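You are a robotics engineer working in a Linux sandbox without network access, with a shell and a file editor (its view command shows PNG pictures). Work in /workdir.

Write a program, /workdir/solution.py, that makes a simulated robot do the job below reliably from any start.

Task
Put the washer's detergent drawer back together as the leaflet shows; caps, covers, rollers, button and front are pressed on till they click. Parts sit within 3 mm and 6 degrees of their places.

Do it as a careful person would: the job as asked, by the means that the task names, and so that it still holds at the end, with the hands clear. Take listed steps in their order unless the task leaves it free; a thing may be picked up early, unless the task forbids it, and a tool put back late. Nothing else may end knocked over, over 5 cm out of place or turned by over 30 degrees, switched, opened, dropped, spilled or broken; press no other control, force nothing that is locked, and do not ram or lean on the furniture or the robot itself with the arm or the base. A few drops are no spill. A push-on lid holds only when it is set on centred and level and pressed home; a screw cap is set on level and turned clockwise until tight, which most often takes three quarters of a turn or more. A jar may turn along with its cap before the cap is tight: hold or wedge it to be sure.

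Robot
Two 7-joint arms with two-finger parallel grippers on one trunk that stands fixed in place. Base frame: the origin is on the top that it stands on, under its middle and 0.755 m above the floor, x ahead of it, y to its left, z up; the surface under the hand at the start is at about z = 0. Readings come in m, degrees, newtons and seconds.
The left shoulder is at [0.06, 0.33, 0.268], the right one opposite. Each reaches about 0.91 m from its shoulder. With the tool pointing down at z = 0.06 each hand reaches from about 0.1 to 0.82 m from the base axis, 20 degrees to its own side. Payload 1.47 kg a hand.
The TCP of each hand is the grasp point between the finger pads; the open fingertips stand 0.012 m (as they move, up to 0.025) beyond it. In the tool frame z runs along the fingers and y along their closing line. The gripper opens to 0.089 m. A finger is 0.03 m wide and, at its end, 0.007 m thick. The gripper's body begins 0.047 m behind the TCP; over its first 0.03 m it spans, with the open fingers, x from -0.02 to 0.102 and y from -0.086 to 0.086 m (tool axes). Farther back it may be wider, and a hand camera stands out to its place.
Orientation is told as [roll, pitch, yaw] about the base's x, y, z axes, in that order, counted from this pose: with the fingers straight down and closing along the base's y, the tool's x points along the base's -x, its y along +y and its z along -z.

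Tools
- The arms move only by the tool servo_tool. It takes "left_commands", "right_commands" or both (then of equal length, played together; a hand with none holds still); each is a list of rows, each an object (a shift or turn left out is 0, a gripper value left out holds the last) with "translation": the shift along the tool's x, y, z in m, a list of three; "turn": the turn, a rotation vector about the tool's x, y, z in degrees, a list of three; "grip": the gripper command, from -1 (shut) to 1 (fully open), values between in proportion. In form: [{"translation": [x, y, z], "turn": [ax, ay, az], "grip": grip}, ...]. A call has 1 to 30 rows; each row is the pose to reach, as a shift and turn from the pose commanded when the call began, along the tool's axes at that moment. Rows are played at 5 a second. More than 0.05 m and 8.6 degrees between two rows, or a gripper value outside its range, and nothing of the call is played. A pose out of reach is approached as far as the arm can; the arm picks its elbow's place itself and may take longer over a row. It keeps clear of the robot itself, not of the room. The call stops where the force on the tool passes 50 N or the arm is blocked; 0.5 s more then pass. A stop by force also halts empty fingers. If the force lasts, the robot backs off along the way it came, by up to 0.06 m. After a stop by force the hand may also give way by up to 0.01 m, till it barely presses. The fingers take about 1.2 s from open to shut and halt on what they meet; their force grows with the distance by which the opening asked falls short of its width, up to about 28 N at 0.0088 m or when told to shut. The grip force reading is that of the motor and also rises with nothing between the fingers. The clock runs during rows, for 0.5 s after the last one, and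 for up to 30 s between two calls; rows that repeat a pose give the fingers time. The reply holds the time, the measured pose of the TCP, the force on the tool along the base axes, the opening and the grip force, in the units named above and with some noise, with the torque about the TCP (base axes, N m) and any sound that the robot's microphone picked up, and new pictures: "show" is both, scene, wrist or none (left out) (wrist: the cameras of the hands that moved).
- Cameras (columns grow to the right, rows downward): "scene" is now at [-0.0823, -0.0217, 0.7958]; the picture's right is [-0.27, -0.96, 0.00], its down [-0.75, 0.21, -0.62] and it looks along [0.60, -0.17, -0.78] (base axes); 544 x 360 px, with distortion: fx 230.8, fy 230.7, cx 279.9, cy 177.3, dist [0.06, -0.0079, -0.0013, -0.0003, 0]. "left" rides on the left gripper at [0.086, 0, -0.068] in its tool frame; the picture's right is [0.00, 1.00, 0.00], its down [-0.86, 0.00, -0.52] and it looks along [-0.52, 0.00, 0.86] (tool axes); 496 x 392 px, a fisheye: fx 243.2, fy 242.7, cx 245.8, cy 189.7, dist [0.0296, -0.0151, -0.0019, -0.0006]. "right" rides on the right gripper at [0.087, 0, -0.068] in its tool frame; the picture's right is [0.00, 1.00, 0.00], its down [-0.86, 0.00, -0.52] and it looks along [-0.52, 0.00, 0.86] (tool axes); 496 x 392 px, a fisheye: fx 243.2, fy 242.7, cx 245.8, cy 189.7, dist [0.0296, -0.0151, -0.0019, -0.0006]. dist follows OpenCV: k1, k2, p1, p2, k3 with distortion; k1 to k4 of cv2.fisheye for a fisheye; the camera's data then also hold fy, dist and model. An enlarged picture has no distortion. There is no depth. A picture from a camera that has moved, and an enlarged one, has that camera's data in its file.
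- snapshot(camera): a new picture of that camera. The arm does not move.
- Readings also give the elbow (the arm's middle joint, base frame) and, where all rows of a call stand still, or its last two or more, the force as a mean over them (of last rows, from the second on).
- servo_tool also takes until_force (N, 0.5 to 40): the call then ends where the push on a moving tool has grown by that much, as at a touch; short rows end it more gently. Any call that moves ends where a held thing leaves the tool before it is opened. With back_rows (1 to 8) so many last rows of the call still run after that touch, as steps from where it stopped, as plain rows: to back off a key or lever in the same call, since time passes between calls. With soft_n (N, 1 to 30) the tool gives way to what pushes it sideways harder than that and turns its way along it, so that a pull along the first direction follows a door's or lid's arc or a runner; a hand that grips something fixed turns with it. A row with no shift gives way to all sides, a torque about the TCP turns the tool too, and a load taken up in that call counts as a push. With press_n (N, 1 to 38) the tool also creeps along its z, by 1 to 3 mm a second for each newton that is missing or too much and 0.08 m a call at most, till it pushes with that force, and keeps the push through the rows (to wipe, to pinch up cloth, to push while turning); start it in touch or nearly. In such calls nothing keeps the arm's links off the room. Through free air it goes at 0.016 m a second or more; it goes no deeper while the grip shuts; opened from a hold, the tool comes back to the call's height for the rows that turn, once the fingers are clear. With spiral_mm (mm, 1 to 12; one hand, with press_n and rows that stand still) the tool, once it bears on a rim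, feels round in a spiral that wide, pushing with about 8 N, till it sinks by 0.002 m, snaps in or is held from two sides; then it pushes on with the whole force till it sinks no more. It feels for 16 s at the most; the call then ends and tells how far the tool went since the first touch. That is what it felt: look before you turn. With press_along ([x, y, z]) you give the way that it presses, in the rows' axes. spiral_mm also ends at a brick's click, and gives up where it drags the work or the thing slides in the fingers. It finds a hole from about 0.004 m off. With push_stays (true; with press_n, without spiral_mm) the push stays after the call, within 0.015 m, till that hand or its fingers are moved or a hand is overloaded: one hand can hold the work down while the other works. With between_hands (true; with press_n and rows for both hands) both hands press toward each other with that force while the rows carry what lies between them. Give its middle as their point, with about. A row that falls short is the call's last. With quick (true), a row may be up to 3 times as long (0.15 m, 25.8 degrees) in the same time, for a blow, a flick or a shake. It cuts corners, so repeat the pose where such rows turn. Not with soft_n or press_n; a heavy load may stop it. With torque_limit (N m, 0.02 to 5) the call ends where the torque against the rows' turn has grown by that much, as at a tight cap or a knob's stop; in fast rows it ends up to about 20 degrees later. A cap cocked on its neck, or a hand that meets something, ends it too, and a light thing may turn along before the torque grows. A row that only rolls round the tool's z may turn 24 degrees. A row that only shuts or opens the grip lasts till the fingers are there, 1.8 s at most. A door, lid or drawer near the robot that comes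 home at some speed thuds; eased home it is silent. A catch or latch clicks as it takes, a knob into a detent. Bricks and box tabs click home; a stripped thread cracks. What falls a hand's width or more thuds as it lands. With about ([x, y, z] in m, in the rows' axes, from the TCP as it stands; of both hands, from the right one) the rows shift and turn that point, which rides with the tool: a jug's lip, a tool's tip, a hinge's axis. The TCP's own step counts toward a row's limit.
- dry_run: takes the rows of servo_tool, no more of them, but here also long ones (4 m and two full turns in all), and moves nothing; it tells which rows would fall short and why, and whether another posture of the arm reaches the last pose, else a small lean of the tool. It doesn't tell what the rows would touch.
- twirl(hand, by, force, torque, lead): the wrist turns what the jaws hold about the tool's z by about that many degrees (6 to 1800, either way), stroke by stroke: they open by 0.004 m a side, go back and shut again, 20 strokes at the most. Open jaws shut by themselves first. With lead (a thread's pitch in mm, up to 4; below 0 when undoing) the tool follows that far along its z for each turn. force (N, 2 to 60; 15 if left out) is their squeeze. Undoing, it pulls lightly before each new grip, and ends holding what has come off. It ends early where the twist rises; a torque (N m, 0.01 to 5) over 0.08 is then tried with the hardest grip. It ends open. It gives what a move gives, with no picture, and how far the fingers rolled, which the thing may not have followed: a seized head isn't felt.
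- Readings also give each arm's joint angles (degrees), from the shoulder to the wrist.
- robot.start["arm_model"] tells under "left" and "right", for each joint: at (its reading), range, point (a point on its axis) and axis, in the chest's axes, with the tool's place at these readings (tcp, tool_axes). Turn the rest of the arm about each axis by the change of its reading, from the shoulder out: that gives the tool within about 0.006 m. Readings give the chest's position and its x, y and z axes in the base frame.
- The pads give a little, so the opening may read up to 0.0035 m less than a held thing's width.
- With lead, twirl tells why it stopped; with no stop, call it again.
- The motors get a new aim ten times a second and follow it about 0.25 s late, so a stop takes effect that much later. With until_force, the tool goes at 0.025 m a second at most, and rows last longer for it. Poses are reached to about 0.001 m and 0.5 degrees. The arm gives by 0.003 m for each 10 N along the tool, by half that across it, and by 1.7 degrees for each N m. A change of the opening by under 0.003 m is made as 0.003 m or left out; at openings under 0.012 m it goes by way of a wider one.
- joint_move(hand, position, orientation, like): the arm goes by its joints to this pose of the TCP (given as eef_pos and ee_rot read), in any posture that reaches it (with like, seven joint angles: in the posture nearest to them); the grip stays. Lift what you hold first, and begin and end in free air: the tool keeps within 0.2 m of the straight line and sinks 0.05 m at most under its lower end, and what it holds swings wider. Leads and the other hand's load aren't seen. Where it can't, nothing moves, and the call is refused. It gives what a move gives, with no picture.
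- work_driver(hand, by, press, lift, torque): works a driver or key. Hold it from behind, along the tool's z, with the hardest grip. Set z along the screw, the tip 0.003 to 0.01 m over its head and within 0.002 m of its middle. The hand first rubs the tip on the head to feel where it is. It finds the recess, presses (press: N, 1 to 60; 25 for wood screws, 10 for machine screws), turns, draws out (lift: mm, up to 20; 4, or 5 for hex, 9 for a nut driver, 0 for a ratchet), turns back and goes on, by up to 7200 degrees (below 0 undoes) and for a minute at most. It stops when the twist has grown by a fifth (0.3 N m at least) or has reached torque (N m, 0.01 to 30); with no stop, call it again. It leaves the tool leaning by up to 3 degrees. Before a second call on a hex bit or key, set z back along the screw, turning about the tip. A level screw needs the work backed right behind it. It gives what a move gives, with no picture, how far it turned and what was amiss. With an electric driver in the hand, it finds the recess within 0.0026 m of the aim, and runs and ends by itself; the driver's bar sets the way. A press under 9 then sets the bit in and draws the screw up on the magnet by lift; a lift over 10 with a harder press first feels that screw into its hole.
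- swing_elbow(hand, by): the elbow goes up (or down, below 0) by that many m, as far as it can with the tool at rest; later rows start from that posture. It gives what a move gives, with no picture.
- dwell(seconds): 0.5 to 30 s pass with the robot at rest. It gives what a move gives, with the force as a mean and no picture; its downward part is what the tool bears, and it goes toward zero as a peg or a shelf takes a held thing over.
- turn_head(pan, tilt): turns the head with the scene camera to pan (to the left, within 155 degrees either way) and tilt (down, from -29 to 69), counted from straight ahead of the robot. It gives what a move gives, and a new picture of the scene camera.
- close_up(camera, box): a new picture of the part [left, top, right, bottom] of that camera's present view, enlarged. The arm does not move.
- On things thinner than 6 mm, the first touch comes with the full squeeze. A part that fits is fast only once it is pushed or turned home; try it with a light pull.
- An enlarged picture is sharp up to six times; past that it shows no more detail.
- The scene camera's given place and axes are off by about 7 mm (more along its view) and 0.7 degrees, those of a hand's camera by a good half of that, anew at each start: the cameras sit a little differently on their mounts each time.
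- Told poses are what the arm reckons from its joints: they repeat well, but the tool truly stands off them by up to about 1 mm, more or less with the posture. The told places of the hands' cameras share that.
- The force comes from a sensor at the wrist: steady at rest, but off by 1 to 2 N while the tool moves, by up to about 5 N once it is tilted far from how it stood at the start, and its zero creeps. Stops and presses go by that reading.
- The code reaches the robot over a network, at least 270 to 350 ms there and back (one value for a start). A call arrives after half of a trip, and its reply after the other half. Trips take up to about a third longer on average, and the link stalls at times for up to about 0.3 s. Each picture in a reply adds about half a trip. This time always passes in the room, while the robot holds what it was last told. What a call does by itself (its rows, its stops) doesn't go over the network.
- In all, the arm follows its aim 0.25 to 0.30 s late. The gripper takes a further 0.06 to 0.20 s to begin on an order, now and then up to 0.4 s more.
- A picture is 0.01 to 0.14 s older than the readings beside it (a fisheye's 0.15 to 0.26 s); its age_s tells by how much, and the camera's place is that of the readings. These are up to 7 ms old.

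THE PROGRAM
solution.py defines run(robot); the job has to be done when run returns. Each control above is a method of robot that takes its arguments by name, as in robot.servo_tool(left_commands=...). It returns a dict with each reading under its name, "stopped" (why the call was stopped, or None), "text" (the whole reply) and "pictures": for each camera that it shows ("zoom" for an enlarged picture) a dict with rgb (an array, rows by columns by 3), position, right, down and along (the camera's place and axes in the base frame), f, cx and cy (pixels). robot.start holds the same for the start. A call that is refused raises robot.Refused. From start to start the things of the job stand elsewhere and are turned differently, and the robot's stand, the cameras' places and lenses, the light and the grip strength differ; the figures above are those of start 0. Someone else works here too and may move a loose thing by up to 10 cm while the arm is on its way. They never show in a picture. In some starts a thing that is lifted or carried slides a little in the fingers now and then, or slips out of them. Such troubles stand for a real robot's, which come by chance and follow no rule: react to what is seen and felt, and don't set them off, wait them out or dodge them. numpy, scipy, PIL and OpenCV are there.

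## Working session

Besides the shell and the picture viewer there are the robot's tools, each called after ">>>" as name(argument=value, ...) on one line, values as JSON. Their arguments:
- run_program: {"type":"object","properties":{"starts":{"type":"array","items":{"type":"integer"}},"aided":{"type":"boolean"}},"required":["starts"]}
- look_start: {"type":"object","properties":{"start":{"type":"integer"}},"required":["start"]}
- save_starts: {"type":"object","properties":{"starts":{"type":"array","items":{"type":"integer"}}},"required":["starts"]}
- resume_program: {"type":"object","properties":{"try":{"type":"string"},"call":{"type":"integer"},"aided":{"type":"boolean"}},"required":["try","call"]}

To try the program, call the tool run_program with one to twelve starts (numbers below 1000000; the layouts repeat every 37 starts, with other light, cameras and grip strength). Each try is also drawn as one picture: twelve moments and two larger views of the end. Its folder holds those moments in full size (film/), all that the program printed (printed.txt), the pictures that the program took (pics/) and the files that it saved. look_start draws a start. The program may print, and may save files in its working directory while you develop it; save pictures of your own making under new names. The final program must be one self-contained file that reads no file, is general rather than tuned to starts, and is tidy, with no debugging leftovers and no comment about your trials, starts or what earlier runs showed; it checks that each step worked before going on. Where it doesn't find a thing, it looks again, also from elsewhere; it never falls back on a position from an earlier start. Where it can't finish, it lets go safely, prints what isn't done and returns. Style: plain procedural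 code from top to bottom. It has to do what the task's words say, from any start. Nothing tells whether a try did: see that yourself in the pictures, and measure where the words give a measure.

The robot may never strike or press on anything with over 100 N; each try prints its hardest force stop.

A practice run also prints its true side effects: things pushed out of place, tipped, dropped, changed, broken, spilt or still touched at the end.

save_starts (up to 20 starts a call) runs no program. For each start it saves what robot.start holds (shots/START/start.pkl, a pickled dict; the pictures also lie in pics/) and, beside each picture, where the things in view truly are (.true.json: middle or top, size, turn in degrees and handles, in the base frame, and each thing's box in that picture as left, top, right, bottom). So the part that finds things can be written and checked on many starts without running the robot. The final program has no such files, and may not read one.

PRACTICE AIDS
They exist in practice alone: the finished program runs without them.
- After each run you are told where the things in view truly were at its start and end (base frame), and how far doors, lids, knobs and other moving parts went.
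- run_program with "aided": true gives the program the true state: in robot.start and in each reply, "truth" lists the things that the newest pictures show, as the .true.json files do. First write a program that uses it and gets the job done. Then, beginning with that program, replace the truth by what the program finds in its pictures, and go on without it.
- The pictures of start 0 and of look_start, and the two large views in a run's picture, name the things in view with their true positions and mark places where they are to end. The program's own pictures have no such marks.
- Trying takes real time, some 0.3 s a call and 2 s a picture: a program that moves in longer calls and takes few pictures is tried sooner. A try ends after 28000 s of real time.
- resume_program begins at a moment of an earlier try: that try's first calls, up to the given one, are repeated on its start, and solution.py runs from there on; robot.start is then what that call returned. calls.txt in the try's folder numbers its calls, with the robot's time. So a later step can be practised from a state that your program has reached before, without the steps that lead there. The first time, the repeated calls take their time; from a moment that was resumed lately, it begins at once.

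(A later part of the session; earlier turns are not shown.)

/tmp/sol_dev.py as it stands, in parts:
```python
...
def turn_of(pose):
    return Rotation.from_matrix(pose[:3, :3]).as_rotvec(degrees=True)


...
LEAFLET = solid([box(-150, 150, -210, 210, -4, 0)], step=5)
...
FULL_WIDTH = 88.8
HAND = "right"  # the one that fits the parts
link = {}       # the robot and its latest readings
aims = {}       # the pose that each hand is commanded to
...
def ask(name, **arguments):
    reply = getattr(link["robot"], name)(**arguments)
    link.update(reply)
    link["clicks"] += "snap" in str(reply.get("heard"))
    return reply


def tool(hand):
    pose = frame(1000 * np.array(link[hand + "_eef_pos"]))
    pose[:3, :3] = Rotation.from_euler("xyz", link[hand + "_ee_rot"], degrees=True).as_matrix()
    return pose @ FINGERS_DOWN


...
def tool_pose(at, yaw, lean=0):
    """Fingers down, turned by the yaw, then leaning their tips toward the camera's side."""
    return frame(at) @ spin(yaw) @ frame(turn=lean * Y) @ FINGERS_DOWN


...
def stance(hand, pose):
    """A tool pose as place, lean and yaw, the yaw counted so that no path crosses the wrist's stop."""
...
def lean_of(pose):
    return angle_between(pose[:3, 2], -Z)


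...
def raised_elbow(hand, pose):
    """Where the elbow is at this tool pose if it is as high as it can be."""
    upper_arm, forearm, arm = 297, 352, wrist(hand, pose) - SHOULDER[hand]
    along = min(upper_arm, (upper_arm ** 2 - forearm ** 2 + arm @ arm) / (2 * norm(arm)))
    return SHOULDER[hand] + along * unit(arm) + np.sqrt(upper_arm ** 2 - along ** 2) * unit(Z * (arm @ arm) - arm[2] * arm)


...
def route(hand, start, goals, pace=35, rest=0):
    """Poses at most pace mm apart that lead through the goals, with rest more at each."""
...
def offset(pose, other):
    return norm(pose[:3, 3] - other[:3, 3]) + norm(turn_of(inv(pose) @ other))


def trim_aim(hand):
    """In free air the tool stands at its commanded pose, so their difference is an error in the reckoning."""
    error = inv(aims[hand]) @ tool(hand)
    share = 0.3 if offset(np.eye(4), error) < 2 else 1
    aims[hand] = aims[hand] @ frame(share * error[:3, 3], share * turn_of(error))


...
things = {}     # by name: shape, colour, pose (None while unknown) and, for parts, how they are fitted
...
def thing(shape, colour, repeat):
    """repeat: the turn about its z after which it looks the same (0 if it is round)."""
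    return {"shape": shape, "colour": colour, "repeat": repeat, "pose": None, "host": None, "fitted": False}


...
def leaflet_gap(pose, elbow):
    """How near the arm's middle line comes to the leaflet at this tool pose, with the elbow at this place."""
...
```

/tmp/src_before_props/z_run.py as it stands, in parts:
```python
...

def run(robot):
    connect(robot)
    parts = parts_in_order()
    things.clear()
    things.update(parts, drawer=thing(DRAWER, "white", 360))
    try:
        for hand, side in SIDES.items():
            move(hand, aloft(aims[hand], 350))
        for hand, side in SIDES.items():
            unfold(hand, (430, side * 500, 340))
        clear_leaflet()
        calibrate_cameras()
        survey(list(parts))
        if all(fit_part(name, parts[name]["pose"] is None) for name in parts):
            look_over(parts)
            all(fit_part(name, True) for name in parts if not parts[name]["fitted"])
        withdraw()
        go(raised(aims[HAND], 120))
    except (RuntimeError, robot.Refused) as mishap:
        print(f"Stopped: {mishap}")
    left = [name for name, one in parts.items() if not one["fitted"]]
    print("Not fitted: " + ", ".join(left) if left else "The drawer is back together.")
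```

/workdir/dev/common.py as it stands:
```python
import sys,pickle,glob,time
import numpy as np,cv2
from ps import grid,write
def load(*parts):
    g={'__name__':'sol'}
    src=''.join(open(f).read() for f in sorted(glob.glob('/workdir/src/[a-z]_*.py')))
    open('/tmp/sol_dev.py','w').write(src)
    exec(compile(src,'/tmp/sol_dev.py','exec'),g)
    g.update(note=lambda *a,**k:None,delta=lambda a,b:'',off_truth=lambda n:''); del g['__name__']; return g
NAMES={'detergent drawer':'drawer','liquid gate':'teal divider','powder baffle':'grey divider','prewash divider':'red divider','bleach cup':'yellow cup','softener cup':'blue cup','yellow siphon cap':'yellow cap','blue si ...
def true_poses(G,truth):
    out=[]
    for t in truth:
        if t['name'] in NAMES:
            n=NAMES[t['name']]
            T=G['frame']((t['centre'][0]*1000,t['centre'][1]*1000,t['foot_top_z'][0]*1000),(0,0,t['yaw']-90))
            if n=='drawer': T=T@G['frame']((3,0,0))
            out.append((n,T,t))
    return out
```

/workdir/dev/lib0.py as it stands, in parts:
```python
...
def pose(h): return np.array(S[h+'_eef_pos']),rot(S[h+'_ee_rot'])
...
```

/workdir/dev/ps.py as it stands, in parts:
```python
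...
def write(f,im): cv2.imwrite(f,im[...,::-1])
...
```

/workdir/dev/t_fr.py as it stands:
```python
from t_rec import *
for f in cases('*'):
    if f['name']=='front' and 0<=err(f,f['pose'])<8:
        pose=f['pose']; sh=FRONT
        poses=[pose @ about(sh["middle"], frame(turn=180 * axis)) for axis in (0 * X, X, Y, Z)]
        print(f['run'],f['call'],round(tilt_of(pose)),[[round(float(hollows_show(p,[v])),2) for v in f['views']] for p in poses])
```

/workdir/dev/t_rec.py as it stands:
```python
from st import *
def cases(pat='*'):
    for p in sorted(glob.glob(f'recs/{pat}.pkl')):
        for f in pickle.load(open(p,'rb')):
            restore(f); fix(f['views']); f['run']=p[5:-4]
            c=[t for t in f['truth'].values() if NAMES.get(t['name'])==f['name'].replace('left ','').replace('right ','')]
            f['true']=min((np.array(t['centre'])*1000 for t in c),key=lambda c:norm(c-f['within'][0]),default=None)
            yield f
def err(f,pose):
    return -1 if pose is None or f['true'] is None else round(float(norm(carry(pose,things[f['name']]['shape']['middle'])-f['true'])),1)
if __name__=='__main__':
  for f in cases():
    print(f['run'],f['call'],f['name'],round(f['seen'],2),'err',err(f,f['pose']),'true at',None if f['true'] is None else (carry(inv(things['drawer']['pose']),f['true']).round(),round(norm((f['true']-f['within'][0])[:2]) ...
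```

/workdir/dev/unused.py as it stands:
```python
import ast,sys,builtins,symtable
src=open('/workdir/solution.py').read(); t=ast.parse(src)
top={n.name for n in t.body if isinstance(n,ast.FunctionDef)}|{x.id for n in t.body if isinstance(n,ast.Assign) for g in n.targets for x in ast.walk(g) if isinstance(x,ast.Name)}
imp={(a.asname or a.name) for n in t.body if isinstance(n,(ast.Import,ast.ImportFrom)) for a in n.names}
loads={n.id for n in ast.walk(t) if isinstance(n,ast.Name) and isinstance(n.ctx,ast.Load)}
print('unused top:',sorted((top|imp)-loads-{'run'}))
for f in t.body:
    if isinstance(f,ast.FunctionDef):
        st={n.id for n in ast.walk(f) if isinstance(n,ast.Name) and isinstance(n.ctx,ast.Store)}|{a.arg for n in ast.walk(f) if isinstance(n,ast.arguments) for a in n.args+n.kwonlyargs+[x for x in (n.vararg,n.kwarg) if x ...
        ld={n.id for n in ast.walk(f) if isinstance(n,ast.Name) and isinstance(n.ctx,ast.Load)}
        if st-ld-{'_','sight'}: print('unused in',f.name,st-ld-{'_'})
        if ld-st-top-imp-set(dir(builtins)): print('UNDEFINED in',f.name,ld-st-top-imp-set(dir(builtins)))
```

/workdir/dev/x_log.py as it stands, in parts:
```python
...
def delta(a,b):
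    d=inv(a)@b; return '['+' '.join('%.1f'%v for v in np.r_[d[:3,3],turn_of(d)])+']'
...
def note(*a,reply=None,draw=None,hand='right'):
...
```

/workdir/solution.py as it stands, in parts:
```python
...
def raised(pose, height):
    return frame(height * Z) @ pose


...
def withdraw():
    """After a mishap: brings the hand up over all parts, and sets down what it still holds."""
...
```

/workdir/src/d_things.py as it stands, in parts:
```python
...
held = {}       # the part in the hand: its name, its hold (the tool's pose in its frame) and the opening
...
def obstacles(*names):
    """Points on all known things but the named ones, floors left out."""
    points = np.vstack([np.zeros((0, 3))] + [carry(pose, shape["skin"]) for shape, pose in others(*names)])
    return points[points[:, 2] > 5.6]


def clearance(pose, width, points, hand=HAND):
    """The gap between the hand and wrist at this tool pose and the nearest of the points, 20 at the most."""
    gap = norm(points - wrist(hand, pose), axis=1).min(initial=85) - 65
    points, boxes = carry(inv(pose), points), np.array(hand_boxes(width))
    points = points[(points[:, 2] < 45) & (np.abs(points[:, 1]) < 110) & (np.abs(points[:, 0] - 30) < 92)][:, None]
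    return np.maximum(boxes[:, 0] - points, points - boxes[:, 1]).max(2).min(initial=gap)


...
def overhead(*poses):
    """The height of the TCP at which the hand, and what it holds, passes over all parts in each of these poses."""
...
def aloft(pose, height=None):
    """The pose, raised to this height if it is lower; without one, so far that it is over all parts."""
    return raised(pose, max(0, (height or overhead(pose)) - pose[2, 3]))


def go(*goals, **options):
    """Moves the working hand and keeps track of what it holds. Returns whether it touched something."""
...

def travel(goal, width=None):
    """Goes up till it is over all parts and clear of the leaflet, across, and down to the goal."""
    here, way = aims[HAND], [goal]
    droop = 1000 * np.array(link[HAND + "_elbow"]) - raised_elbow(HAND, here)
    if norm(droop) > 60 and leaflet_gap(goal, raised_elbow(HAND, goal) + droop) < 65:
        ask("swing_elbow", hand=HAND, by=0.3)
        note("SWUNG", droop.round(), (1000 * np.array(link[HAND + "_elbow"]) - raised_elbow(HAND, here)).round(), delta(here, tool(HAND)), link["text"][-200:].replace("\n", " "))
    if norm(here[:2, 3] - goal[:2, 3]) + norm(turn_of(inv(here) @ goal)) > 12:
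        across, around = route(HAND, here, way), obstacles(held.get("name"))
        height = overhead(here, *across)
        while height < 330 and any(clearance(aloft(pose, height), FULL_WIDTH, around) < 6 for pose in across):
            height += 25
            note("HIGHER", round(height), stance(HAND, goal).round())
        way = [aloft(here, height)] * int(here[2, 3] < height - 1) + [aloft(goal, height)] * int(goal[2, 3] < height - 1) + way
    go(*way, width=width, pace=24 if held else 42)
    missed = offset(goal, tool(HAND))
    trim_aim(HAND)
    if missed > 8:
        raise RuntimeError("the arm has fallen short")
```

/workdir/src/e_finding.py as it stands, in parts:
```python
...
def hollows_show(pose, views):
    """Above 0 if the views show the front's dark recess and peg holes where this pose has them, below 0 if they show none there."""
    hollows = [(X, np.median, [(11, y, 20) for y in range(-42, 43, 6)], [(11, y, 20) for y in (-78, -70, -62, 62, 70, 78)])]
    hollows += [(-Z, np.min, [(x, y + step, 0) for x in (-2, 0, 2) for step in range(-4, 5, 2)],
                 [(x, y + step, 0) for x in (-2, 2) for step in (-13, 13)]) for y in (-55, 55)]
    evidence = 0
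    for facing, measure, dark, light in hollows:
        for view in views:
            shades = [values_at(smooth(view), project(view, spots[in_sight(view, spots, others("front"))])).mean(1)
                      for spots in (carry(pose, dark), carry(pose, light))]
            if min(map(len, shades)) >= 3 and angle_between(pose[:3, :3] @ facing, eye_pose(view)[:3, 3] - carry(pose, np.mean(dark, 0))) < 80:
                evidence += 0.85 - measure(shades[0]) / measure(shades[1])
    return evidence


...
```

```bash
cd /workdir; sed -i 's|evidence += 0.85 - measure(shades\[0\]) / measure(shades\[1\])|evidence += 0.85 - min(1.05, measure(shades[0]) / max(1, measure(shades[1])))|' src/e_finding.py; cd dev; python3 t_fr.py | cut -c1-150; cat > t_el.py <<'EOF'
from fits import *
for p in sorted(glob.glob('../runs/03[345]_start*/calls.pkl')):
    s,c,F=pickle.load(open(p,'rb'))
    L=F[0]['poses'].get('leaflet'); things['leaflet']=dict(thing(LEAFLET,'white',180),pose=L)
    out=[]
    for i,(n,k,r) in enumerate(c):
        if isinstance(r,dict) and 'right_elbow' in r and i>F[0]['call'] and n!='dry_run':
            link.update(r); T=tool('right'); e=1000*np.array(r['right_elbow'])
            out.append((round(leaflet_gap(T,e)),i+1,round(leaflet_gap(T,raised_elbow('right',T))),round(norm(e-raised_elbow('right',T))),round(lean_of(T))))
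    print(p.split('/')[-2],L[:3,3].round(),sorted(out)[:1],[o for o in sorted(out) if o[0]<55][1::4][:4])
    if '035_start29' in p: print([o for o in out if 342<o[1]<358])
EOF
python3 t_el.py
```

```text
035_start34 719 84 [[0.0, 0.0, 0.0], [0.0, 0.83, 0.0], [-0.07, 0.7, -0.1], [-0.15, -0.15, -0.14]]
035_start34 743 90 [[0.0, 0.0, 0.23], [-0.15, 0.0, -0.06], [-0.35, -0.2, 0.0], [-0.2, -0.2, 0.0]]
035_start34 767 90 [[0.0, 0.0, -0.35], [0.0, 0.14, 0.0], [-0.2, 0.14, 0.0], [-0.2, 0.0, -0.35]]
035_start34 791 0 [[0.0, 0.0, 0.0], [1.45, 1.27, 1.39], [1.33, 1.27, 1.39], [-0.12, 0.0, 0.0]]
035_start34 903 180 [[1.25, 1.4, 1.74], [0.0, 0.0, 0.02], [0.0, -0.16, 0.0], [1.25, 1.25, 1.44]]
035_start34 927 90 [[0.0, -0.36, 0.0], [0.0, 0.0, 0.52], [-0.19, 0.0, 0.52], [-0.19, -0.36, 0.0]]
035_start34 1040 180 [[1.38, 1.38, 1.21], [-0.01, 0.0, 0.0], [0.0, 0.0, 0.0], [1.12, 1.38, 1.21]]
035_start34 1066 90 [[0.22, 0.66, 0.0], [-0.02, 0.0, -0.36], [0.0, 0.0, -0.36], [0.0, 0.66, 0.0]]
033_start1000 [ 283. -195.  133.] [(73, 288, 92, 75, 15)] []
033_start1001 [287.  -1. 140.] [(88, 260, 88, 10, 0)] []
033_start1002 [278.   7. 133.] [(53, 377, 57, 48, 25)] [(53, 378, 57, 47, 25)]
033_start1004 [ 281. -151.  136.] [(62, 286, 70, 32, 15)] []
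033_start1005 [ 282. -248.  134.] [(77, 337, 85, 32, 0)] []
033_start1006 [259.  -1. 134.] [(88, 263, 87, 9, 0)] []
033_start1007 [ 290. -188.  140.] [(66, 394, 110, 183, 0)] []
033_start1009 [ 282. -199.  134.] [(71, 286, 91, 78, 15)] []
033_start1010 [272.   0. 133.] [(62, 344, 69, 51, 25)] []
033_start1011 [ 285. -148.  137.] [(60, 307, 72, 41, 15)] []
033_start1015 [ 281. -252.  140.] [(62, 283, 80, 69, 0)] []
033_start1017 [271.  -4. 133.] [(73, 259, 72, 19, 0)] []
034_start0 [ 278. -143.  146.] [(51, 329, 60, 35, 15)] [(51, 330, 60, 36, 15)]
034_start14 [ 287. -202.  142.] [(74, 330, 87, 50, 15)] []
034_start21 [ 284. -203.  142.] [(38, 743, 49, 65, 40)] [(39, 1010, 56, 77, 40), (44, 1018, 59, 79, 37), (45, 711, 54, 64, 40), (47, 1022, 53, 13, 37)]
034_start8 [ 295. -184.  139.] [(69, 152, 74, 34, 0)] []
035_start19 [ 277. -247.  130.] [(73, 239, 75, 8, 34)] []
035_start29 [ 286. -203.  137.] [(41, 225, 60, 52, 65)] [(41, 226, 60, 52, 65)]
[(74, 343, 89, 62, 25), (74, 345, 89, 62, 25), (71, 346, 86, 63, 25), (70, 347, 86, 68, 25), (70, 348, 86, 68, 25), (70, 349, 85, 68, 25), (86, 350, 100, 61, 25), (80, 351, 134, 261, 60), (80, 352, 134, 261, 60), (80, 353, 134, 261, 60), (130, 354, 134, 68, 60), (104, 355, 104, 116, 64), (96, 356, 96, 122, 64), (96, 357, 96, 122, 64)]
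035_start34 [268.  -1. 144.] [(42, 266, 44, 11, 39)] [(43, 264, 45, 22, 39)]
035_start5 [ 280. -149.  134.] [(49, 76, 48, 24, 35)] [(54, 73, 53, 25, 35)]
```

```bash
cd /workdir; python3 - <<'EOF'
p='src/d_things.py'; s=open(p).read()
old=s[s.index('def travel('):]
new='''def mind_elbow(goal):
    """Lifts the elbow if it has sunk so far that the arm would come near the leaflet at this tool pose."""
    droop = 1000 * np.array(link[HAND + "_elbow"]) - raised_elbow(HAND, aims[HAND])
    if norm(droop) > 60 and leaflet_gap(goal, raised_elbow(HAND, goal) + droop) < 47 + 0.3 * norm(droop):
        ask("swing_elbow", hand=HAND, by=0.3)
        note("SWUNG", droop.round(), (1000 * np.array(link[HAND + "_elbow"]) - raised_elbow(HAND, aims[HAND])).round(), delta(aims[HAND], tool(HAND)))


def travel(goal, width=None):
    """Goes up till it is over all parts, across, and down to the goal."""
    here, way = aims[HAND], [goal]
    if norm(here[:2, 3] - goal[:2, 3]) + norm(turn_of(inv(here) @ goal)) > 12:
        across, around = route(HAND, here, way), obstacles(held.get("name"))
        height = overhead(here, *across)
        while height < 330 and any(clearance(aloft(pose, height), FULL_WIDTH, around) < 6 for pose in across):
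            height += 25
            note("HIGHER", round(height), stance(HAND, goal).round())
        way = [aloft(here, height)] * int(here[2, 3] < height - 1) + [aloft(goal, height)] * int(goal[2, 3] < height - 1) + way
    path = route(HAND, here, way, 24 if held else 42, rest=1)
    stretch = 5 if max(lean_of(here), lean_of(goal)) > 42 else len(path)     # the elbow wanders fast when the tool leans far
    for start in range(0, len(path), stretch):
        mind_elbow(path[:start + stretch][-1])
        go(*path[start:start + stretch], width=width, pace=50, rest=0)
    missed = offset(goal, tool(HAND))
    trim_aim(HAND)
    if missed > 8:
        raise RuntimeError("the arm has fallen short")
'''
open(p,'w').write(s.replace(old,new))
EOF
cd dev; cat > t_rt.py <<'EOF'
from st import *
r=np.random.default_rng(0); worst=0; more=0
for i in range(300):
    a=tool_pose(r.uniform([400,-500,100],[700,150,200]),r.uniform(100,260),r.uniform(-40,40)); b=tool_pose(r.uniform([400,-500,100],[700,150,200]),r.uniform(60,300),r.uniform(-60,60))
    p=route('right',a,[aloft(a,200),aloft(b,200),b],42,1); q=route('right',a,p,50,0)
    more+=len(q)-len(p)
    if len(p)==len(q): worst=max(worst,np.abs(np.array(p)-np.array(q)).max())
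print(more,worst)
EOF
python3 t_rt.py
```

```text
0 1.1657341758564144e-15
```

```bash
cd /workdir; python3 - <<'EOF'
p='src/z_run.py'; s=open(p).read()
s=s.replace('''def run(robot):''','''def finish():
    """Sets down what the hand may still hold, and takes the hand clear."""
    for _ in range(3):
        try:
            withdraw()
            go(aloft(aims[HAND], 300))
            return
        except (RuntimeError, link["robot"].Refused) as mishap:
            print(f"Withdrawing: {mishap}")


def run(robot):''')
s=s.replace('''        withdraw()
        go(raised(aims[HAND], 120))
    except (RuntimeError, robot.Refused) as mishap:
        print(f"Stopped: {mishap}")
''','''    except (RuntimeError, robot.Refused) as mishap:
        print(f"Stopped: {mishap}")
    finish()
''')
open(p,'w').write(s)
EOF
cat dev/final.sh; sh dev/final.sh; wc -l solution.py; grep -n -E "note|delta|off_truth|pickle|truth|open\(" solution.py; tail -45 solution.py
```

```text
#!/bin/sh
cd /workdir; cat src/[a-z]_*.py | grep -v '^ *note(' > solution.py; python3 -m py_compile solution.py && python3 dev/unused.py && echo BUILD OK; grep -n 'note(\|off_truth\|delta(' solution.py; wc -l solution.py
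unused top: []
BUILD OK
1851 solution.py
1851 solution.py

def look_over(names):
    """Looks at the drawer from several sides, and marks the parts that aren't seen in their places as not fitted."""
    views = views_of(centre("drawer"), 150, 240, 25)
    if not follow_drawer(views, 4):
        find_drawer()
        views = views_of(centre("drawer"), 150, 240, 25)
    for name in names:
        pose, seen = refit(name, views, [0.7, 0.7, 1, 0.5, 0.5, 0.5])
        things[name]["pose"] = pose
        things[name]["fitted"] = seen > 0.8 * SEEN and at_seat(name)


def finish():
    """Sets down what the hand may still hold, and takes the hand clear."""
    for _ in range(3):
        try:
            withdraw()
            go(aloft(aims[HAND], 300))
            return
        except (RuntimeError, link["robot"].Refused) as mishap:
            print(f"Withdrawing: {mishap}")


def run(robot):
    connect(robot)
    parts = parts_in_order()
    things.clear()
    things.update(parts, drawer=thing(DRAWER, "white", 360))
    try:
        for hand, side in SIDES.items():
            move(hand, aloft(aims[hand], 350))
        for hand, side in SIDES.items():
            unfold(hand, (430, side * 500, 340))
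        clear_leaflet()
        calibrate_cameras()
        survey(list(parts))
        if all(fit_part(name, parts[name]["pose"] is None) for name in parts):
            look_over(parts)
            all(fit_part(name, True) for name in parts if not parts[name]["fitted"])
    except (RuntimeError, robot.Refused) as mishap:
        print(f"Stopped: {mishap}")
    finish()
    left = [name for name, one in parts.items() if not one["fitted"]]
    print("Not fitted: " + ", ".join(left) if left else "The drawer is back together.")
```

>>> run_program(starts=[2001,2006,2010,2012,2014,2017,2019,2020,2023,2027,2029,2033])

```text
start 2001: the program ran to its end; ended at 1249 s after 505 calls; force stops 0; side effects: none; picture: runs/036_start2001/film.png
truly, at the start (base frame, m): liquid gate middle [0.574, -0.536, 0.035], turned 86.0 degrees; powder baffle middle [0.579, -0.456, 0.035], turned 86.0 degrees; prewash divider middle [0.585, -0.381, 0.035], turned 86.0 degrees; bleach cup middle [0.525, 0.06, 0.031], turned 90.0 degrees; softener cup middle [0.525, 0.133, 0.031], turned 90.0 degrees; yellow siphon cap middle [0.543, 0.207, 0.036], turned 90.0 degrees; yellow cup cover middle [0.628, 0.064, 0.018], turned 90.0 degrees; guide roller middle [0.644, -0.468, 0.012], turned 86.0 degrees; blue siphon cap middle [0.487, 0.207, 0.036], turned 90.0 degrees; blue cup cover middle [0.628, 0.137, 0.018], turned 90.0 degrees; guide roller middle [0.648, -0.404, 0.012], turned 86.0 degrees; release button middle [0.62, 0.215, 0.019], turned 90.0 degrees; drawer front panel middle [0.511, -0.457, 0.04], turned 86.0 degrees; detergent drawer leaflet middle [0.423, -0.146, 0.104], turned 109.0 degrees; green drying tray middle [0.579, -0.461, 0.009], turned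 86.0 degrees; green drying tray middle [0.56, 0.145, 0.006], turned 90.0 degrees
truly, at the end (base frame, m): detergent drawer middle [0.577, -0.137, 0.024], turned 101.0 degrees; liquid gate middle [0.6, -0.132, 0.034], turned 101.0 degrees; powder baffle middle [0.511, -0.149, 0.034], turned 100.0 degrees; prewash divider middle [0.536, -0.199, 0.034], turned 100.0 degrees; bleach cup middle [0.635, -0.18, 0.03], turned 100.0 degrees; softener cup middle [0.615, -0.075, 0.03], turned 101.0 degrees; yellow siphon cap middle [0.607, -0.185, 0.043], turned 83.0 degrees; yellow cup cover middle [0.656, -0.176, 0.062], turned 100.0 degrees; guide roller middle [0.477, -0.216, 0.031], turned 112.0 degrees; blue siphon cap middle [0.587, -0.08, 0.043], turned 69.0 degrees; blue cup cover middle [0.637, -0.071, 0.062], turned 101.0 degrees; guide roller middle [0.455, -0.1, 0.031], turned 95.0 degrees; release button middle [0.507, -0.096, 0.048], turned 56.0 degrees; drawer front panel middle [0.69, -0.116, 0.04], turned 101.0 degrees; detergent drawer leaflet middle [0.25, 0.0, 0.133], turned 90.0 degrees; green drying tray middle [0.56, 0.145, 0.006], turned 90.0 degrees
The drawer is back together.

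start 2006: the program ran to its end; ended at 757 s after 411 calls; force stops 0; side effects: none; picture: runs/036_start2006/film.png
truly, at the start (base frame, m): detergent drawer middle [0.523, -0.172, 0.024], turned 100.0 degrees; liquid gate middle [0.528, -0.586, 0.035], turned 88.0 degrees; powder baffle middle [0.53, -0.507, 0.035], turned 88.0 degrees; prewash divider middle [0.532, -0.432, 0.035], turned 88.0 degrees; bleach cup middle [0.475, 0.01, 0.031], turned 90.0 degrees; softener cup middle [0.475, 0.083, 0.031], turned 90.0 degrees; yellow siphon cap middle [0.493, 0.157, 0.036], turned 90.0 degrees; yellow cup cover middle [0.578, 0.014, 0.018], turned 90.0 degrees; guide roller middle [0.595, -0.515, 0.012], turned 88.0 degrees; blue siphon cap middle [0.437, 0.157, 0.036], turned 90.0 degrees; blue cup cover middle [0.578, 0.087, 0.018], turned 90.0 degrees; guide roller middle [0.596, -0.451, 0.012], turned 88.0 degrees; release button middle [0.57, 0.165, 0.019], turned 90.0 degrees; drawer front panel middle [0.462, -0.51, 0.04], turned 88.0 degrees; detergent drawer leaflet middle [0.265, -0.19, 0.133], turned 89.0 degrees; green drying tray middle [0.51, 0.095, 0.006], turned 90.0 degrees
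truly, at the end (base frame, m): detergent drawer middle [0.529, -0.171, 0.024], turned 100.0 degrees; liquid gate middle [0.552, -0.167, 0.034], turned 100.0 degrees; powder baffle middle [0.463, -0.182, 0.034], turned 100.0 degrees; prewash divider middle [0.487, -0.232, 0.034], turned 99.0 degrees; bleach cup middle [0.587, -0.215, 0.03], turned 100.0 degrees; softener cup middle [0.568, -0.11, 0.03], turned 100.0 degrees; yellow siphon cap middle [0.559, -0.22, 0.043], turned 71.0 degrees; yellow cup cover middle [0.608, -0.212, 0.062], turned 100.0 degrees; guide roller middle [0.428, -0.248, 0.031], turned 108.0 degrees; blue siphon cap middle [0.541, -0.115, 0.043], turned 66.0 degrees; blue cup cover middle [0.59, -0.107, 0.062], turned 99.0 degrees; guide roller middle [0.408, -0.132, 0.031], turned 96.0 degrees; release button middle [0.459, -0.129, 0.048], turned 125.0 degrees; drawer front panel middle [0.643, -0.151, 0.04], turned 100.0 degrees; detergent drawer leaflet middle [0.265, -0.19, 0.133], turned 89.0 degrees; green drying tray middle [0.51, 0.095, 0.006], turned 90.0 degrees
The drawer is back together.

start 2010: the program ran to its end; ended at 763 s after 413 calls; force stops 0; side effects: none; picture: runs/036_start2010/film.png
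truly, at the start (base frame, m): detergent drawer middle [0.504, -0.15, 0.024], turned 95.0 degrees; liquid gate middle [0.521, -0.52, 0.035], turned 89.0 degrees; powder baffle middle [0.522, -0.44, 0.035], turned 89.0 degrees; prewash divider middle [0.523, -0.365, 0.035], turned 89.0 degrees; bleach cup middle [0.475, 0.06, 0.031], turned 90.0 degrees; softener cup middle [0.475, 0.133, 0.031], turned 90.0 degrees; yellow siphon cap middle [0.493, 0.207, 0.036], turned 90.0 degrees; yellow cup cover middle [0.578, 0.064, 0.018], turned 90.0 degrees; guide roller middle [0.587, -0.448, 0.012], turned 89.0 degrees; blue siphon cap middle [0.437, 0.207, 0.036], turned 90.0 degrees; blue cup cover middle [0.578, 0.137, 0.018], turned 90.0 degrees; guide roller middle [0.588, -0.384, 0.012], turned 89.0 degrees; release button middle [0.57, 0.215, 0.019], turned 90.0 degrees; drawer front panel middle [0.454, -0.444, 0.04], turned 89.0 degrees; green drying tray middle [0.51, 0.145, 0.006], turned 90.0 degrees; detergent drawer leaflet middle [0.26, -0.15, 0.133], turned 90.0 degrees
truly, at the end (base frame, m): detergent drawer middle [0.51, -0.15, 0.024], turned 95.0 degrees; liquid gate middle [0.533, -0.149, 0.034], turned 95.0 degrees; powder baffle middle [0.443, -0.156, 0.034], turned 95.0 degrees; prewash divider middle [0.463, -0.207, 0.034], turned 95.0 degrees; bleach cup middle [0.563, -0.199, 0.03], turned 95.0 degrees; softener cup middle [0.554, -0.093, 0.03], turned 95.0 degrees; yellow siphon cap middle [0.535, -0.201, 0.043], turned 78.0 degrees; yellow cup cover middle [0.585, -0.197, 0.062], turned 95.0 degrees; guide roller middle [0.402, -0.219, 0.031], turned 93.0 degrees; blue siphon cap middle [0.526, -0.096, 0.043], turned 84.0 degrees;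 blue cup cover middle [0.576, -0.091, 0.062], turned 95.0 degrees; guide roller middle [0.392, -0.101, 0.031], turned 95.0 degrees; release button middle [0.443, -0.103, 0.048], turned 123.0 degrees; drawer front panel middle [0.624, -0.14, 0.04], turned 95.0 degrees; detergent drawer leaflet middle [0.26, -0.15, 0.133], turned 90.0 degrees; green drying tray middle [0.522, -0.445, 0.009], turned 89.0 degrees
The drawer is back together.

start 2012: the program ran to its end; ended at 1167 s after 483 calls; force stops 0; side effects: none; picture: runs/036_start2012/film.png
truly, at the start (base frame, m): detergent drawer middle [0.533, -0.226, 0.024], turned 80.0 degrees; liquid gate middle [0.548, -0.596, 0.035], turned 104.0 degrees; powder baffle middle [0.528, -0.519, 0.035], turned 104.0 degrees; prewash divider middle [0.51, -0.446, 0.035], turned 104.0 degrees; bleach cup middle [0.475, 0.01, 0.031], turned 90.0 degrees; softener cup middle [0.475, 0.083, 0.031], turned 90.0 degrees; yellow siphon cap middle [0.493, 0.157, 0.036], turned 90.0 degrees; yellow cup cover middle [0.578, 0.014, 0.018], turned 90.0 degrees; guide roller middle [0.593, -0.51, 0.012], turned 104.0 degrees; blue siphon cap middle [0.437, 0.157, 0.036], turned 90.0 degrees; blue cup cover middle [0.578, 0.087, 0.018], turned 90.0 degrees; guide roller middle [0.577, -0.447, 0.012], turned 104.0 degrees; release button middle [0.57, 0.165, 0.019], turned 90.0 degrees; drawer front panel middle [0.464, -0.54, 0.04], turned 104.0 degrees; detergent drawer leaflet middle [0.26, -0.2, 0.133], turned 90.0 degrees; green drying tray middle [0.51, 0.095, 0.006], turned 90.0 degrees
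truly, at the end (base frame, m): detergent drawer middle [0.54, -0.227, 0.024], turned 80.0 degrees; liquid gate middle [0.563, -0.231, 0.034], turned 80.0 degrees; powder baffle middle [0.474, -0.216, 0.034], turned 80.0 degrees; prewash divider middle [0.479, -0.27, 0.034], turned 80.0 degrees; bleach cup middle [0.579, -0.288, 0.03], turned 80.0 degrees; softener cup middle [0.597, -0.183, 0.03], turned 80.0 degrees; yellow siphon cap middle [0.552, -0.283, 0.043], turned 49.0 degrees; yellow cup cover middle [0.601, -0.292, 0.062], turned 80.0 degrees; guide roller middle [0.439, -0.15, 0.031], turned 104.0 degrees; blue siphon cap middle [0.569, -0.178, 0.043], turned 62.0 degrees; blue cup cover middle [0.618, -0.187, 0.062], turned 80.0 degrees; guide roller middle [0.418, -0.266, 0.031], turned 103.0 degrees; release button middle [0.488, -0.164, 0.048], turned 108.0 degrees; drawer front panel middle [0.653, -0.247, 0.04], turned 80.0 degrees; detergent drawer leaflet middle [0.26, -0.2, 0.133], turned 90.0 degrees; green drying tray middle [0.529, -0.524, 0.009], turned 104.0 degrees
The drawer is back together.

start 2014: the program ran to its end; ended at 915 s after 441 calls; force stops 0; side effects: none; picture: runs/036_start2014/film.png
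truly, at the start (base frame, m): detergent drawer middle [0.53, -0.256, 0.024], turned 70.0 degrees; liquid gate middle [0.493, -0.621, 0.035], turned 84.0 degrees; powder baffle middle [0.502, -0.541, 0.035], turned 84.0 degrees; prewash divider middle [0.51, -0.467, 0.035], turned 84.0 degrees; bleach cup middle [0.475, -0.04, 0.031], turned 90.0 degrees; softener cup middle [0.475, 0.033, 0.031], turned 90.0 degrees; yellow siphon cap middle [0.493, 0.107, 0.036], turned 90.0 degrees; yellow cup cover middle [0.578, -0.036, 0.018], turned 90.0 degrees; guide roller middle [0.566, -0.555, 0.012], turned 84.0 degrees; blue siphon cap middle [0.437, 0.107, 0.036], turned 90.0 degrees; blue cup cover middle [0.578, 0.037, 0.018], turned 90.0 degrees; guide roller middle [0.573, -0.492, 0.012], turned 84.0 degrees; release button middle [0.57, 0.115, 0.019], turned 90.0 degrees; drawer front panel middle [0.434, -0.538, 0.04], turned 84.0 degrees; green drying tray middle [0.51, 0.045, 0.006], turned 90.0 degrees; detergent drawer leaflet middle [0.26, -0.25, 0.133], turned 90.0 degrees
truly, at the end (base frame, m): detergent drawer middle [0.535, -0.259, 0.024], turned 70.0 degrees; liquid gate middle [0.557, -0.267, 0.034], turned 70.0 degrees; powder baffle middle [0.472, -0.236, 0.034], turned 70.0 degrees; prewash divider middle [0.468, -0.291, 0.034], turned 70.0 degrees; bleach cup middle [0.563, -0.325, 0.03], turned 70.0 degrees; softener cup middle [0.599, -0.225, 0.03], turned 70.0 degrees; yellow siphon cap middle [0.537, -0.315, 0.043], turned 50.0 degrees; yellow cup cover middle [0.584, -0.333, 0.062], turned 70.0 degrees; guide roller middle [0.409, -0.276, 0.031], turned 82.0 degrees; blue siphon cap middle [0.573, -0.215, 0.043], turned 73.0 degrees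; blue cup cover middle [0.62, -0.232, 0.062], turned 70.0 degrees; guide roller middle [0.449, -0.165, 0.031], turned 79.0 degrees; release button middle [0.495, -0.188, 0.048], turned 84.0 degrees; drawer front panel middle [0.643, -0.298, 0.04], turned 70.0 degrees; detergent drawer leaflet middle [0.26, -0.25, 0.133], turned 90.0 degrees; green drying tray middle [0.501, -0.546, 0.009], turned 83.0 degrees
The drawer is back together.

start 2017: the program ran to its end; ended at 778 s after 414 calls; force stops 0; side effects: none; picture: runs/036_start2017/film.png
truly, at the start (base frame, m): detergent drawer middle [0.521, -0.227, 0.024], turned 90.0 degrees; liquid gate middle [0.497, -0.629, 0.035], turned 86.0 degrees; powder baffle middle [0.503, -0.55, 0.035], turned 86.0 degrees; prewash divider middle [0.509, -0.475, 0.035], turned 86.0 degrees; bleach cup middle [0.475, -0.04, 0.031], turned 90.0 degrees; softener cup middle [0.475, 0.033, 0.031], turned 90.0 degrees; yellow siphon cap middle [0.493, 0.107, 0.036], turned 90.0 degrees; yellow cup cover middle [0.578, -0.036, 0.018], turned 90.0 degrees; guide roller middle [0.568, -0.562, 0.012], turned 86.0 degrees; blue siphon cap middle [0.437, 0.107, 0.036], turned 90.0 degrees; blue cup cover middle [0.578, 0.037, 0.018], turned 90.0 degrees; guide roller middle [0.572, -0.498, 0.012], turned 86.0 degrees; release button middle [0.57, 0.115, 0.019], turned 90.0 degrees; drawer front panel middle [0.435, -0.55, 0.04], turned 86.0 degrees; detergent drawer leaflet middle [0.259, -0.242, 0.133], turned 89.0 degrees; green drying tray middle [0.51, 0.045, 0.006], turned 90.0 degrees
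truly, at the end (base frame, m): detergent drawer middle [0.523, -0.227, 0.024], turned 90.0 degrees; liquid gate middle [0.546, -0.226, 0.034], turned 90.0 degrees; powder baffle middle [0.456, -0.227, 0.034], turned 90.0 degrees; prewash divider middle [0.471, -0.279, 0.034], turned 90.0 degrees; bleach cup middle [0.571, -0.28, 0.03], turned 90.0 degrees; softener cup middle [0.572, -0.174, 0.03], turned 90.0 degrees; yellow siphon cap middle [0.543, -0.28, 0.043], turned 64.0 degrees; yellow cup cover middle [0.593, -0.28, 0.062], turned 90.0 degrees; guide roller middle [0.41, -0.285, 0.031], turned 104.0 degrees; blue siphon cap middle [0.544, -0.174, 0.043], turned 75.0 degrees; blue cup cover middle [0.594, -0.174, 0.062], turned 90.0 degrees; guide roller middle [0.41, -0.167, 0.031], turned 104.0 degrees; release button middle [0.461, -0.174, 0.048], turned 89.0 degrees; drawer front panel middle [0.638, -0.227, 0.04], turned 90.0 degrees; detergent drawer leaflet middle [0.259, -0.242, 0.133], turned 89.0 degrees; green drying tray middle [0.51, 0.045, 0.006], turned 90.0 degrees
The drawer is back together.

start 2019: the program ran to its end; ended at 746 s after 406 calls; force stops 0; side effects: none; picture: runs/036_start2019/film.png
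truly, at the start (base frame, m): detergent drawer middle [0.515, -0.216, 0.024], turned 105.0 degrees; liquid gate middle [0.518, -0.583, 0.035], turned 99.0 degrees; powder baffle middle [0.505, -0.504, 0.035], turned 99.0 degrees; prewash divider middle [0.493, -0.43, 0.035], turned 99.0 degrees; bleach cup middle [0.475, 0.01, 0.031], turned 90.0 degrees; softener cup middle [0.475, 0.083, 0.031], turned 90.0 degrees; yellow siphon cap middle [0.493, 0.157, 0.036], turned 90.0 degrees; yellow cup cover middle [0.578, 0.014, 0.018], turned 90.0 degrees; guide roller middle [0.57, -0.501, 0.012], turned 99.0 degrees; blue siphon cap middle [0.437, 0.157, 0.036], turned 90.0 degrees; blue cup cover middle [0.578, 0.087, 0.018], turned 90.0 degrees; guide roller middle [0.56, -0.437, 0.012], turned 99.0 degrees; release button middle [0.57, 0.165, 0.019], turned 90.0 degrees; drawer front panel middle [0.439, -0.52, 0.04], turned 99.0 degrees; green drying tray middle [0.51, 0.095, 0.006], turned 90.0 degrees; detergent drawer leaflet middle [0.26, -0.2, 0.133], turned 90.0 degrees
truly, at the end (base frame, m): detergent drawer middle [0.522, -0.215, 0.024], turned 105.0 degrees; liquid gate middle [0.544, -0.208, 0.034], turned 106.0 degrees; powder baffle middle [0.457, -0.233, 0.034], turned 106.0 degrees; prewash divider middle [0.486, -0.28, 0.034], turned 105.0 degrees; bleach cup middle [0.583, -0.254, 0.03], turned 105.0 degrees; softener cup middle [0.554, -0.151, 0.03], turned 106.0 degrees; yellow siphon cap middle [0.556, -0.261, 0.043], turned 56.0 degrees; yellow cup cover middle [0.604, -0.248, 0.062], turned 105.0 degrees; guide roller middle [0.397, -0.188, 0.031], turned 127.0 degrees; blue siphon cap middle [0.528, -0.159, 0.043], turned 78.0 degrees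; blue cup cover middle [0.576, -0.145, 0.062], turned 106.0 degrees; guide roller middle [0.428, -0.302, 0.031], turned 114.0 degrees; release button middle [0.448, -0.18, 0.048], turned 137.0 degrees; drawer front panel middle [0.633, -0.184, 0.04], turned 105.0 degrees; detergent drawer leaflet middle [0.26, -0.2, 0.133], turned 90.0 degrees; green drying tray middle [0.505, -0.509, 0.009], turned 99.0 degrees
The drawer is back together.

start 2020: the program ran to its end; ended at 1165 s after 550 calls; force stops 0; side effects: none; picture: runs/036_start2020/film.png
truly, at the start (base frame, m): liquid gate middle [0.549, -0.579, 0.035], turned 84.0 degrees; powder baffle middle [0.557, -0.5, 0.035], turned 84.0 degrees; prewash divider middle [0.565, -0.425, 0.035], turned 84.0 degrees; bleach cup middle [0.557, 0.053, 0.031], turned 91.0 degrees; softener cup middle [0.527, 0.109, 0.031], turned 94.0 degrees; yellow siphon cap middle [0.54, 0.184, 0.036], turned 94.0 degrees; yellow cup cover middle [0.636, 0.047, 0.018], turned 92.0 degrees; guide roller middle [0.621, -0.513, 0.012], turned 84.0 degrees; blue siphon cap middle [0.484, 0.18, 0.036], turned 94.0 degrees; blue cup cover middle [0.629, 0.12, 0.018], turned 94.0 degrees; guide roller middle [0.627, -0.449, 0.012], turned 84.0 degrees; release button middle [0.616, 0.197, 0.019], turned 94.0 degrees; drawer front panel middle [0.49, -0.498, 0.04], turned 84.0 degrees; detergent drawer leaflet middle [0.463, -0.165, 0.097], turned 127.0 degrees; green drying tray middle [0.561, 0.123, 0.006], turned 94.0 degrees; green drying tray middle [0.557, -0.505, 0.009], turned 84.0 degrees
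truly, at the end (base frame, m): detergent drawer middle [0.587, -0.191, 0.024], turned 82.0 degrees; liquid gate middle [0.61, -0.194, 0.034], turned 82.0 degrees; powder baffle middle [0.521, -0.182, 0.034], turned 82.0 degrees; prewash divider middle [0.529, -0.236, 0.034], turned 82.0 degrees; bleach cup middle [0.628, -0.25, 0.03], turned 82.0 degrees; softener cup middle [0.642, -0.145, 0.03], turned 82.0 degrees; yellow siphon cap middle [0.6, -0.246, 0.043], turned -21.0 degrees; yellow cup cover middle [0.65, -0.253, 0.062], turned 82.0 degrees; guide roller middle [0.483, -0.117, 0.031], turned 94.0 degrees; blue siphon cap middle [0.615, -0.142, 0.043], turned 74.0 degrees; blue cup cover middle [0.664, -0.148, 0.062], turned 82.0 degrees; guide roller middle [0.467, -0.234, 0.031], turned 97.0 degrees; release button middle [0.533, -0.13, 0.048], turned 114.0 degrees; drawer front panel middle [0.701, -0.207, 0.04], turned 82.0 degrees; green drying tray middle [0.557, -0.505, 0.009], turned 84.0 degrees; green drying tray middle [0.561, 0.123, 0.006], turned 94.0 degrees
yellow cap: stopped in row 9 (right hand): the held thing left the tool; the commanded pose is now the measured one
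The drawer is back together.

start 2023: the program ran to its end; ended at 969 s after 483 calls; force stops 0; side effects: none; picture: runs/036_start2023/film.png
truly, at the start (base frame, m): detergent drawer middle [0.529, -0.201, 0.024], turned 87.0 degrees; liquid gate middle [0.508, -0.582, 0.035], turned 96.0 degrees; powder baffle middle [0.499, -0.503, 0.035], turned 96.0 degrees; prewash divider middle [0.491, -0.428, 0.035], turned 96.0 degrees; bleach cup middle [0.481, 0.04, 0.031], turned 89.0 degrees; softener cup middle [0.481, 0.113, 0.031], turned 89.0 degrees; yellow siphon cap middle [0.5, 0.186, 0.036], turned 89.0 degrees; yellow cup cover middle [0.584, 0.043, 0.018], turned 89.0 degrees; guide roller middle [0.565, -0.503, 0.012], turned 96.0 degrees; blue siphon cap middle [0.444, 0.187, 0.036], turned 89.0 degrees; blue cup cover middle [0.584, 0.115, 0.018], turned 89.0 degrees; guide roller middle [0.558, -0.439, 0.012], turned 96.0 degrees; release button middle [0.577, 0.194, 0.019], turned 89.0 degrees; drawer front panel middle [0.432, -0.515, 0.04], turned 96.0 degrees; detergent drawer leaflet middle [0.26, -0.2, 0.133], turned 90.0 degrees; green drying tray middle [0.517, 0.124, 0.006], turned 89.0 degrees
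truly, at the end (base frame, m): detergent drawer middle [0.534, -0.201, 0.024], turned 87.0 degrees; liquid gate middle [0.557, -0.202, 0.034], turned -93.0 degrees; powder baffle middle [0.467, -0.197, 0.034], turned 87.0 degrees; prewash divider middle [0.479, -0.251, 0.034], turned 87.0 degrees; bleach cup middle [0.58, -0.256, 0.03], turned 87.0 degrees; softener cup middle [0.585, -0.15, 0.03], turned 87.0 degrees; yellow siphon cap middle [0.552, -0.255, 0.043], turned 59.0 degrees; yellow cup cover middle [0.602, -0.257, 0.062], turned 86.0 degrees; guide roller middle [0.418, -0.254, 0.031], turned 108.0 degrees; blue siphon cap middle [0.557, -0.149, 0.043], turned 69.0 degrees; blue cup cover middle [0.607, -0.152, 0.062], turned 87.0 degrees; guide roller middle [0.424, -0.136, 0.031], turned 110.0 degrees; release button middle [0.475, -0.144, 0.048], turned 114.0 degrees; drawer front panel middle [0.648, -0.207, 0.04], turned 87.0 degrees; detergent drawer leaflet middle [0.26, -0.2, 0.133], turned 90.0 degrees; green drying tray middle [0.5, -0.508, 0.009], turned 96.0 degrees
grey divider: stopped in row 9 (right hand): the held thing left the tool; the commanded pose is now the measured one
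teal divider: stopped in row 4 (right hand): the held thing left the tool; the commanded pose is now the measured one
front: stopped in row 8 (right hand): the held thing left the tool; the commanded pose is now the measured one
The drawer is back together.

start 2027: the program ran to its end; ended at 819 s after 430 calls; force stops 0; side effects: none; picture: runs/036_start2027/film.png
truly, at the start (base frame, m): detergent drawer middle [0.514, -0.204, 0.024], turned 95.0 degrees; liquid gate middle [0.508, -0.583, 0.035], turned 91.0 degrees; powder baffle middle [0.507, -0.503, 0.035], turned 91.0 degrees; prewash divider middle [0.506, -0.428, 0.035], turned 91.0 degrees; bleach cup middle [0.46, 0.043, 0.031], turned 85.0 degrees; softener cup middle [0.466, 0.115, 0.031], turned 85.0 degrees; yellow siphon cap middle [0.491, 0.187, 0.036], turned 85.0 degrees; yellow cup cover middle [0.563, 0.037, 0.018], turned 85.0 degrees; guide roller middle [0.572, -0.51, 0.012], turned 91.0 degrees; blue siphon cap middle [0.435, 0.192, 0.036], turned 85.0 degrees; blue cup cover middle [0.569, 0.11, 0.018], turned 85.0 degrees; guide roller middle [0.571, -0.446, 0.012], turned 91.0 degrees; release button middle [0.568, 0.188, 0.019], turned 85.0 degrees; drawer front panel middle [0.439, -0.509, 0.04], turned 91.0 degrees; green drying tray middle [0.507, -0.508, 0.009], turned 91.0 degrees; detergent drawer leaflet middle [0.26, -0.2, 0.133], turned 90.0 degrees
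truly, at the end (base frame, m): detergent drawer middle [0.521, -0.203, 0.024], turned 95.0 degrees; liquid gate middle [0.544, -0.201, 0.034], turned 95.0 degrees; powder baffle middle [0.454, -0.209, 0.034], turned 95.0 degrees; prewash divider middle [0.474, -0.26, 0.034], turned 95.0 degrees; bleach cup middle [0.574, -0.252, 0.03], turned 94.0 degrees; softener cup middle [0.564, -0.146, 0.03], turned 95.0 degrees; yellow siphon cap middle [0.546, -0.254, 0.043], turned 57.0 degrees; yellow cup cover middle [0.596, -0.25, 0.062], turned 94.0 degrees; guide roller middle [0.413, -0.272, 0.031], turned 111.0 degrees; blue siphon cap middle [0.537, -0.148, 0.043], turned 55.0 degrees; blue cup cover middle [0.586, -0.144, 0.062], turned 95.0 degrees; guide roller middle [0.403, -0.154, 0.031], turned 109.0 degrees; release button middle [0.455, -0.156, 0.048], turned 125.0 degrees; drawer front panel middle [0.635, -0.193, 0.04], turned 95.0 degrees; detergent drawer leaflet middle [0.26, -0.2, 0.133], turned 90.0 degrees; green drying tray middle [0.506, -0.508, 0.009], turned 91.0 degrees
grey divider: stopped in row 7 (right hand): the held thing left the tool; the commanded pose is now the measured one
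The drawer is back together.

start 2029: the program ran to its end; ended at 993 s after 476 calls; force stops 0; side effects: none; picture: runs/036_start2029/film.png
truly, at the start (base frame, m): detergent drawer middle [0.567, -0.256, 0.024], turned 80.0 degrees; liquid gate middle [0.544, -0.623, 0.035], turned 88.0 degrees; powder baffle middle [0.547, -0.544, 0.035], turned 88.0 degrees; prewash divider middle [0.55, -0.469, 0.035], turned 88.0 degrees; bleach cup middle [0.529, -0.039, 0.031], turned 90.0 degrees; softener cup middle [0.525, 0.033, 0.031], turned 90.0 degrees; yellow siphon cap middle [0.543, 0.107, 0.036], turned 90.0 degrees; yellow cup cover middle [0.628, -0.036, 0.018], turned 90.0 degrees; guide roller middle [0.611, -0.553, 0.012], turned 88.0 degrees; blue siphon cap middle [0.487, 0.107, 0.036], turned 90.0 degrees; blue cup cover middle [0.628, 0.037, 0.018], turned 90.0 degrees; guide roller middle [0.614, -0.489, 0.012], turned 88.0 degrees; release button middle [0.62, 0.115, 0.019], turned 90.0 degrees; drawer front panel middle [0.479, -0.547, 0.04], turned 87.0 degrees; green drying tray middle [0.56, 0.045, 0.006], turned 90.0 degrees; detergent drawer leaflet middle [0.636, -0.214, 0.105], turned 97.0 degrees
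truly, at the end (base frame, m): detergent drawer middle [0.574, -0.256, 0.024], turned 80.0 degrees; liquid gate middle [0.597, -0.259, 0.034], turned 80.0 degrees; powder baffle middle [0.508, -0.244, 0.034], turned 80.0 degrees; prewash divider middle [0.513, -0.298, 0.034], turned 80.0 degrees; bleach cup middle [0.612, -0.316, 0.03], turned 80.0 degrees; softener cup middle [0.631, -0.212, 0.03], turned 80.0 degrees; yellow siphon cap middle [0.585, -0.311, 0.043], turned 51.0 degrees; yellow cup cover middle [0.634, -0.32, 0.062], turned 79.0 degrees; guide roller middle [0.452, -0.294, 0.031], turned 93.0 degrees; blue siphon cap middle [0.603, -0.208, 0.043], turned 66.0 degrees; blue cup cover middle [0.652, -0.216, 0.062], turned 80.0 degrees; guide roller middle [0.473, -0.178, 0.031], turned 89.0 degrees; release button middle [0.522, -0.193, 0.048], turned 107.0 degrees; drawer front panel middle [0.687, -0.276, 0.04], turned 80.0 degrees; green drying tray middle [0.548, -0.549, 0.009], turned 88.0 degrees; green drying tray middle [0.56, 0.045, 0.006], turned 90.0 degrees
blue cup: the hand has met something on its way down
The drawer is back together.

start 2033: the program ran to its end; ended at 925 s after 458 calls; force stops 0; side effects: none; picture: runs/036_start2033/film.png
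truly, at the start (base frame, m): detergent drawer middle [0.554, -0.237, 0.024], turned 92.0 degrees; liquid gate middle [0.547, -0.628, 0.035], turned 88.0 degrees; powder baffle middle [0.55, -0.548, 0.035], turned 88.0 degrees; prewash divider middle [0.552, -0.473, 0.035], turned 88.0 degrees; bleach cup middle [0.525, -0.04, 0.031], turned 90.0 degrees; softener cup middle [0.525, 0.033, 0.031], turned 90.0 degrees; yellow siphon cap middle [0.543, 0.107, 0.036], turned 90.0 degrees; yellow cup cover middle [0.628, -0.036, 0.018], turned 90.0 degrees; guide roller middle [0.614, -0.557, 0.012], turned 88.0 degrees; blue siphon cap middle [0.487, 0.107, 0.036], turned 90.0 degrees; blue cup cover middle [0.628, 0.037, 0.018], turned 90.0 degrees; guide roller middle [0.616, -0.493, 0.012], turned 88.0 degrees; release button middle [0.62, 0.115, 0.019], turned 90.0 degrees; drawer front panel middle [0.481, -0.551, 0.04], turned 88.0 degrees; green drying tray middle [0.56, 0.045, 0.006], turned 90.0 degrees; detergent drawer leaflet middle [0.609, -0.205, 0.099], turned 98.0 degrees
truly, at the end (base frame, m): detergent drawer middle [0.557, -0.236, 0.024], turned 92.0 degrees; liquid gate middle [0.581, -0.236, 0.034], turned 92.0 degrees; powder baffle middle [0.49, -0.239, 0.034], turned 92.0 degrees; prewash divider middle [0.507, -0.291, 0.034], turned 92.0 degrees; bleach cup middle [0.608, -0.288, 0.03], turned 92.0 degrees; softener cup middle [0.605, -0.183, 0.03], turned 92.0 degrees; yellow siphon cap middle [0.58, -0.289, 0.043], turned 78.0 degrees; yellow cup cover middle [0.63, -0.288, 0.062], turned 92.0 degrees; guide roller middle [0.446, -0.299, 0.031], turned 107.0 degrees; blue siphon cap middle [0.577, -0.183, 0.043], turned 61.0 degrees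; blue cup cover middle [0.627, -0.182, 0.062], turned 92.0 degrees; guide roller middle [0.443, -0.181, 0.031], turned 105.0 degrees; release button middle [0.494, -0.185, 0.048], turned 122.0 degrees; drawer front panel middle [0.672, -0.233, 0.04], turned 92.0 degrees; green drying tray middle [0.56, 0.045, 0.006], turned 90.0 degrees; green drying tray middle [0.549, -0.553, 0.009], turned 88.0 degrees
The drawer is back together.
```

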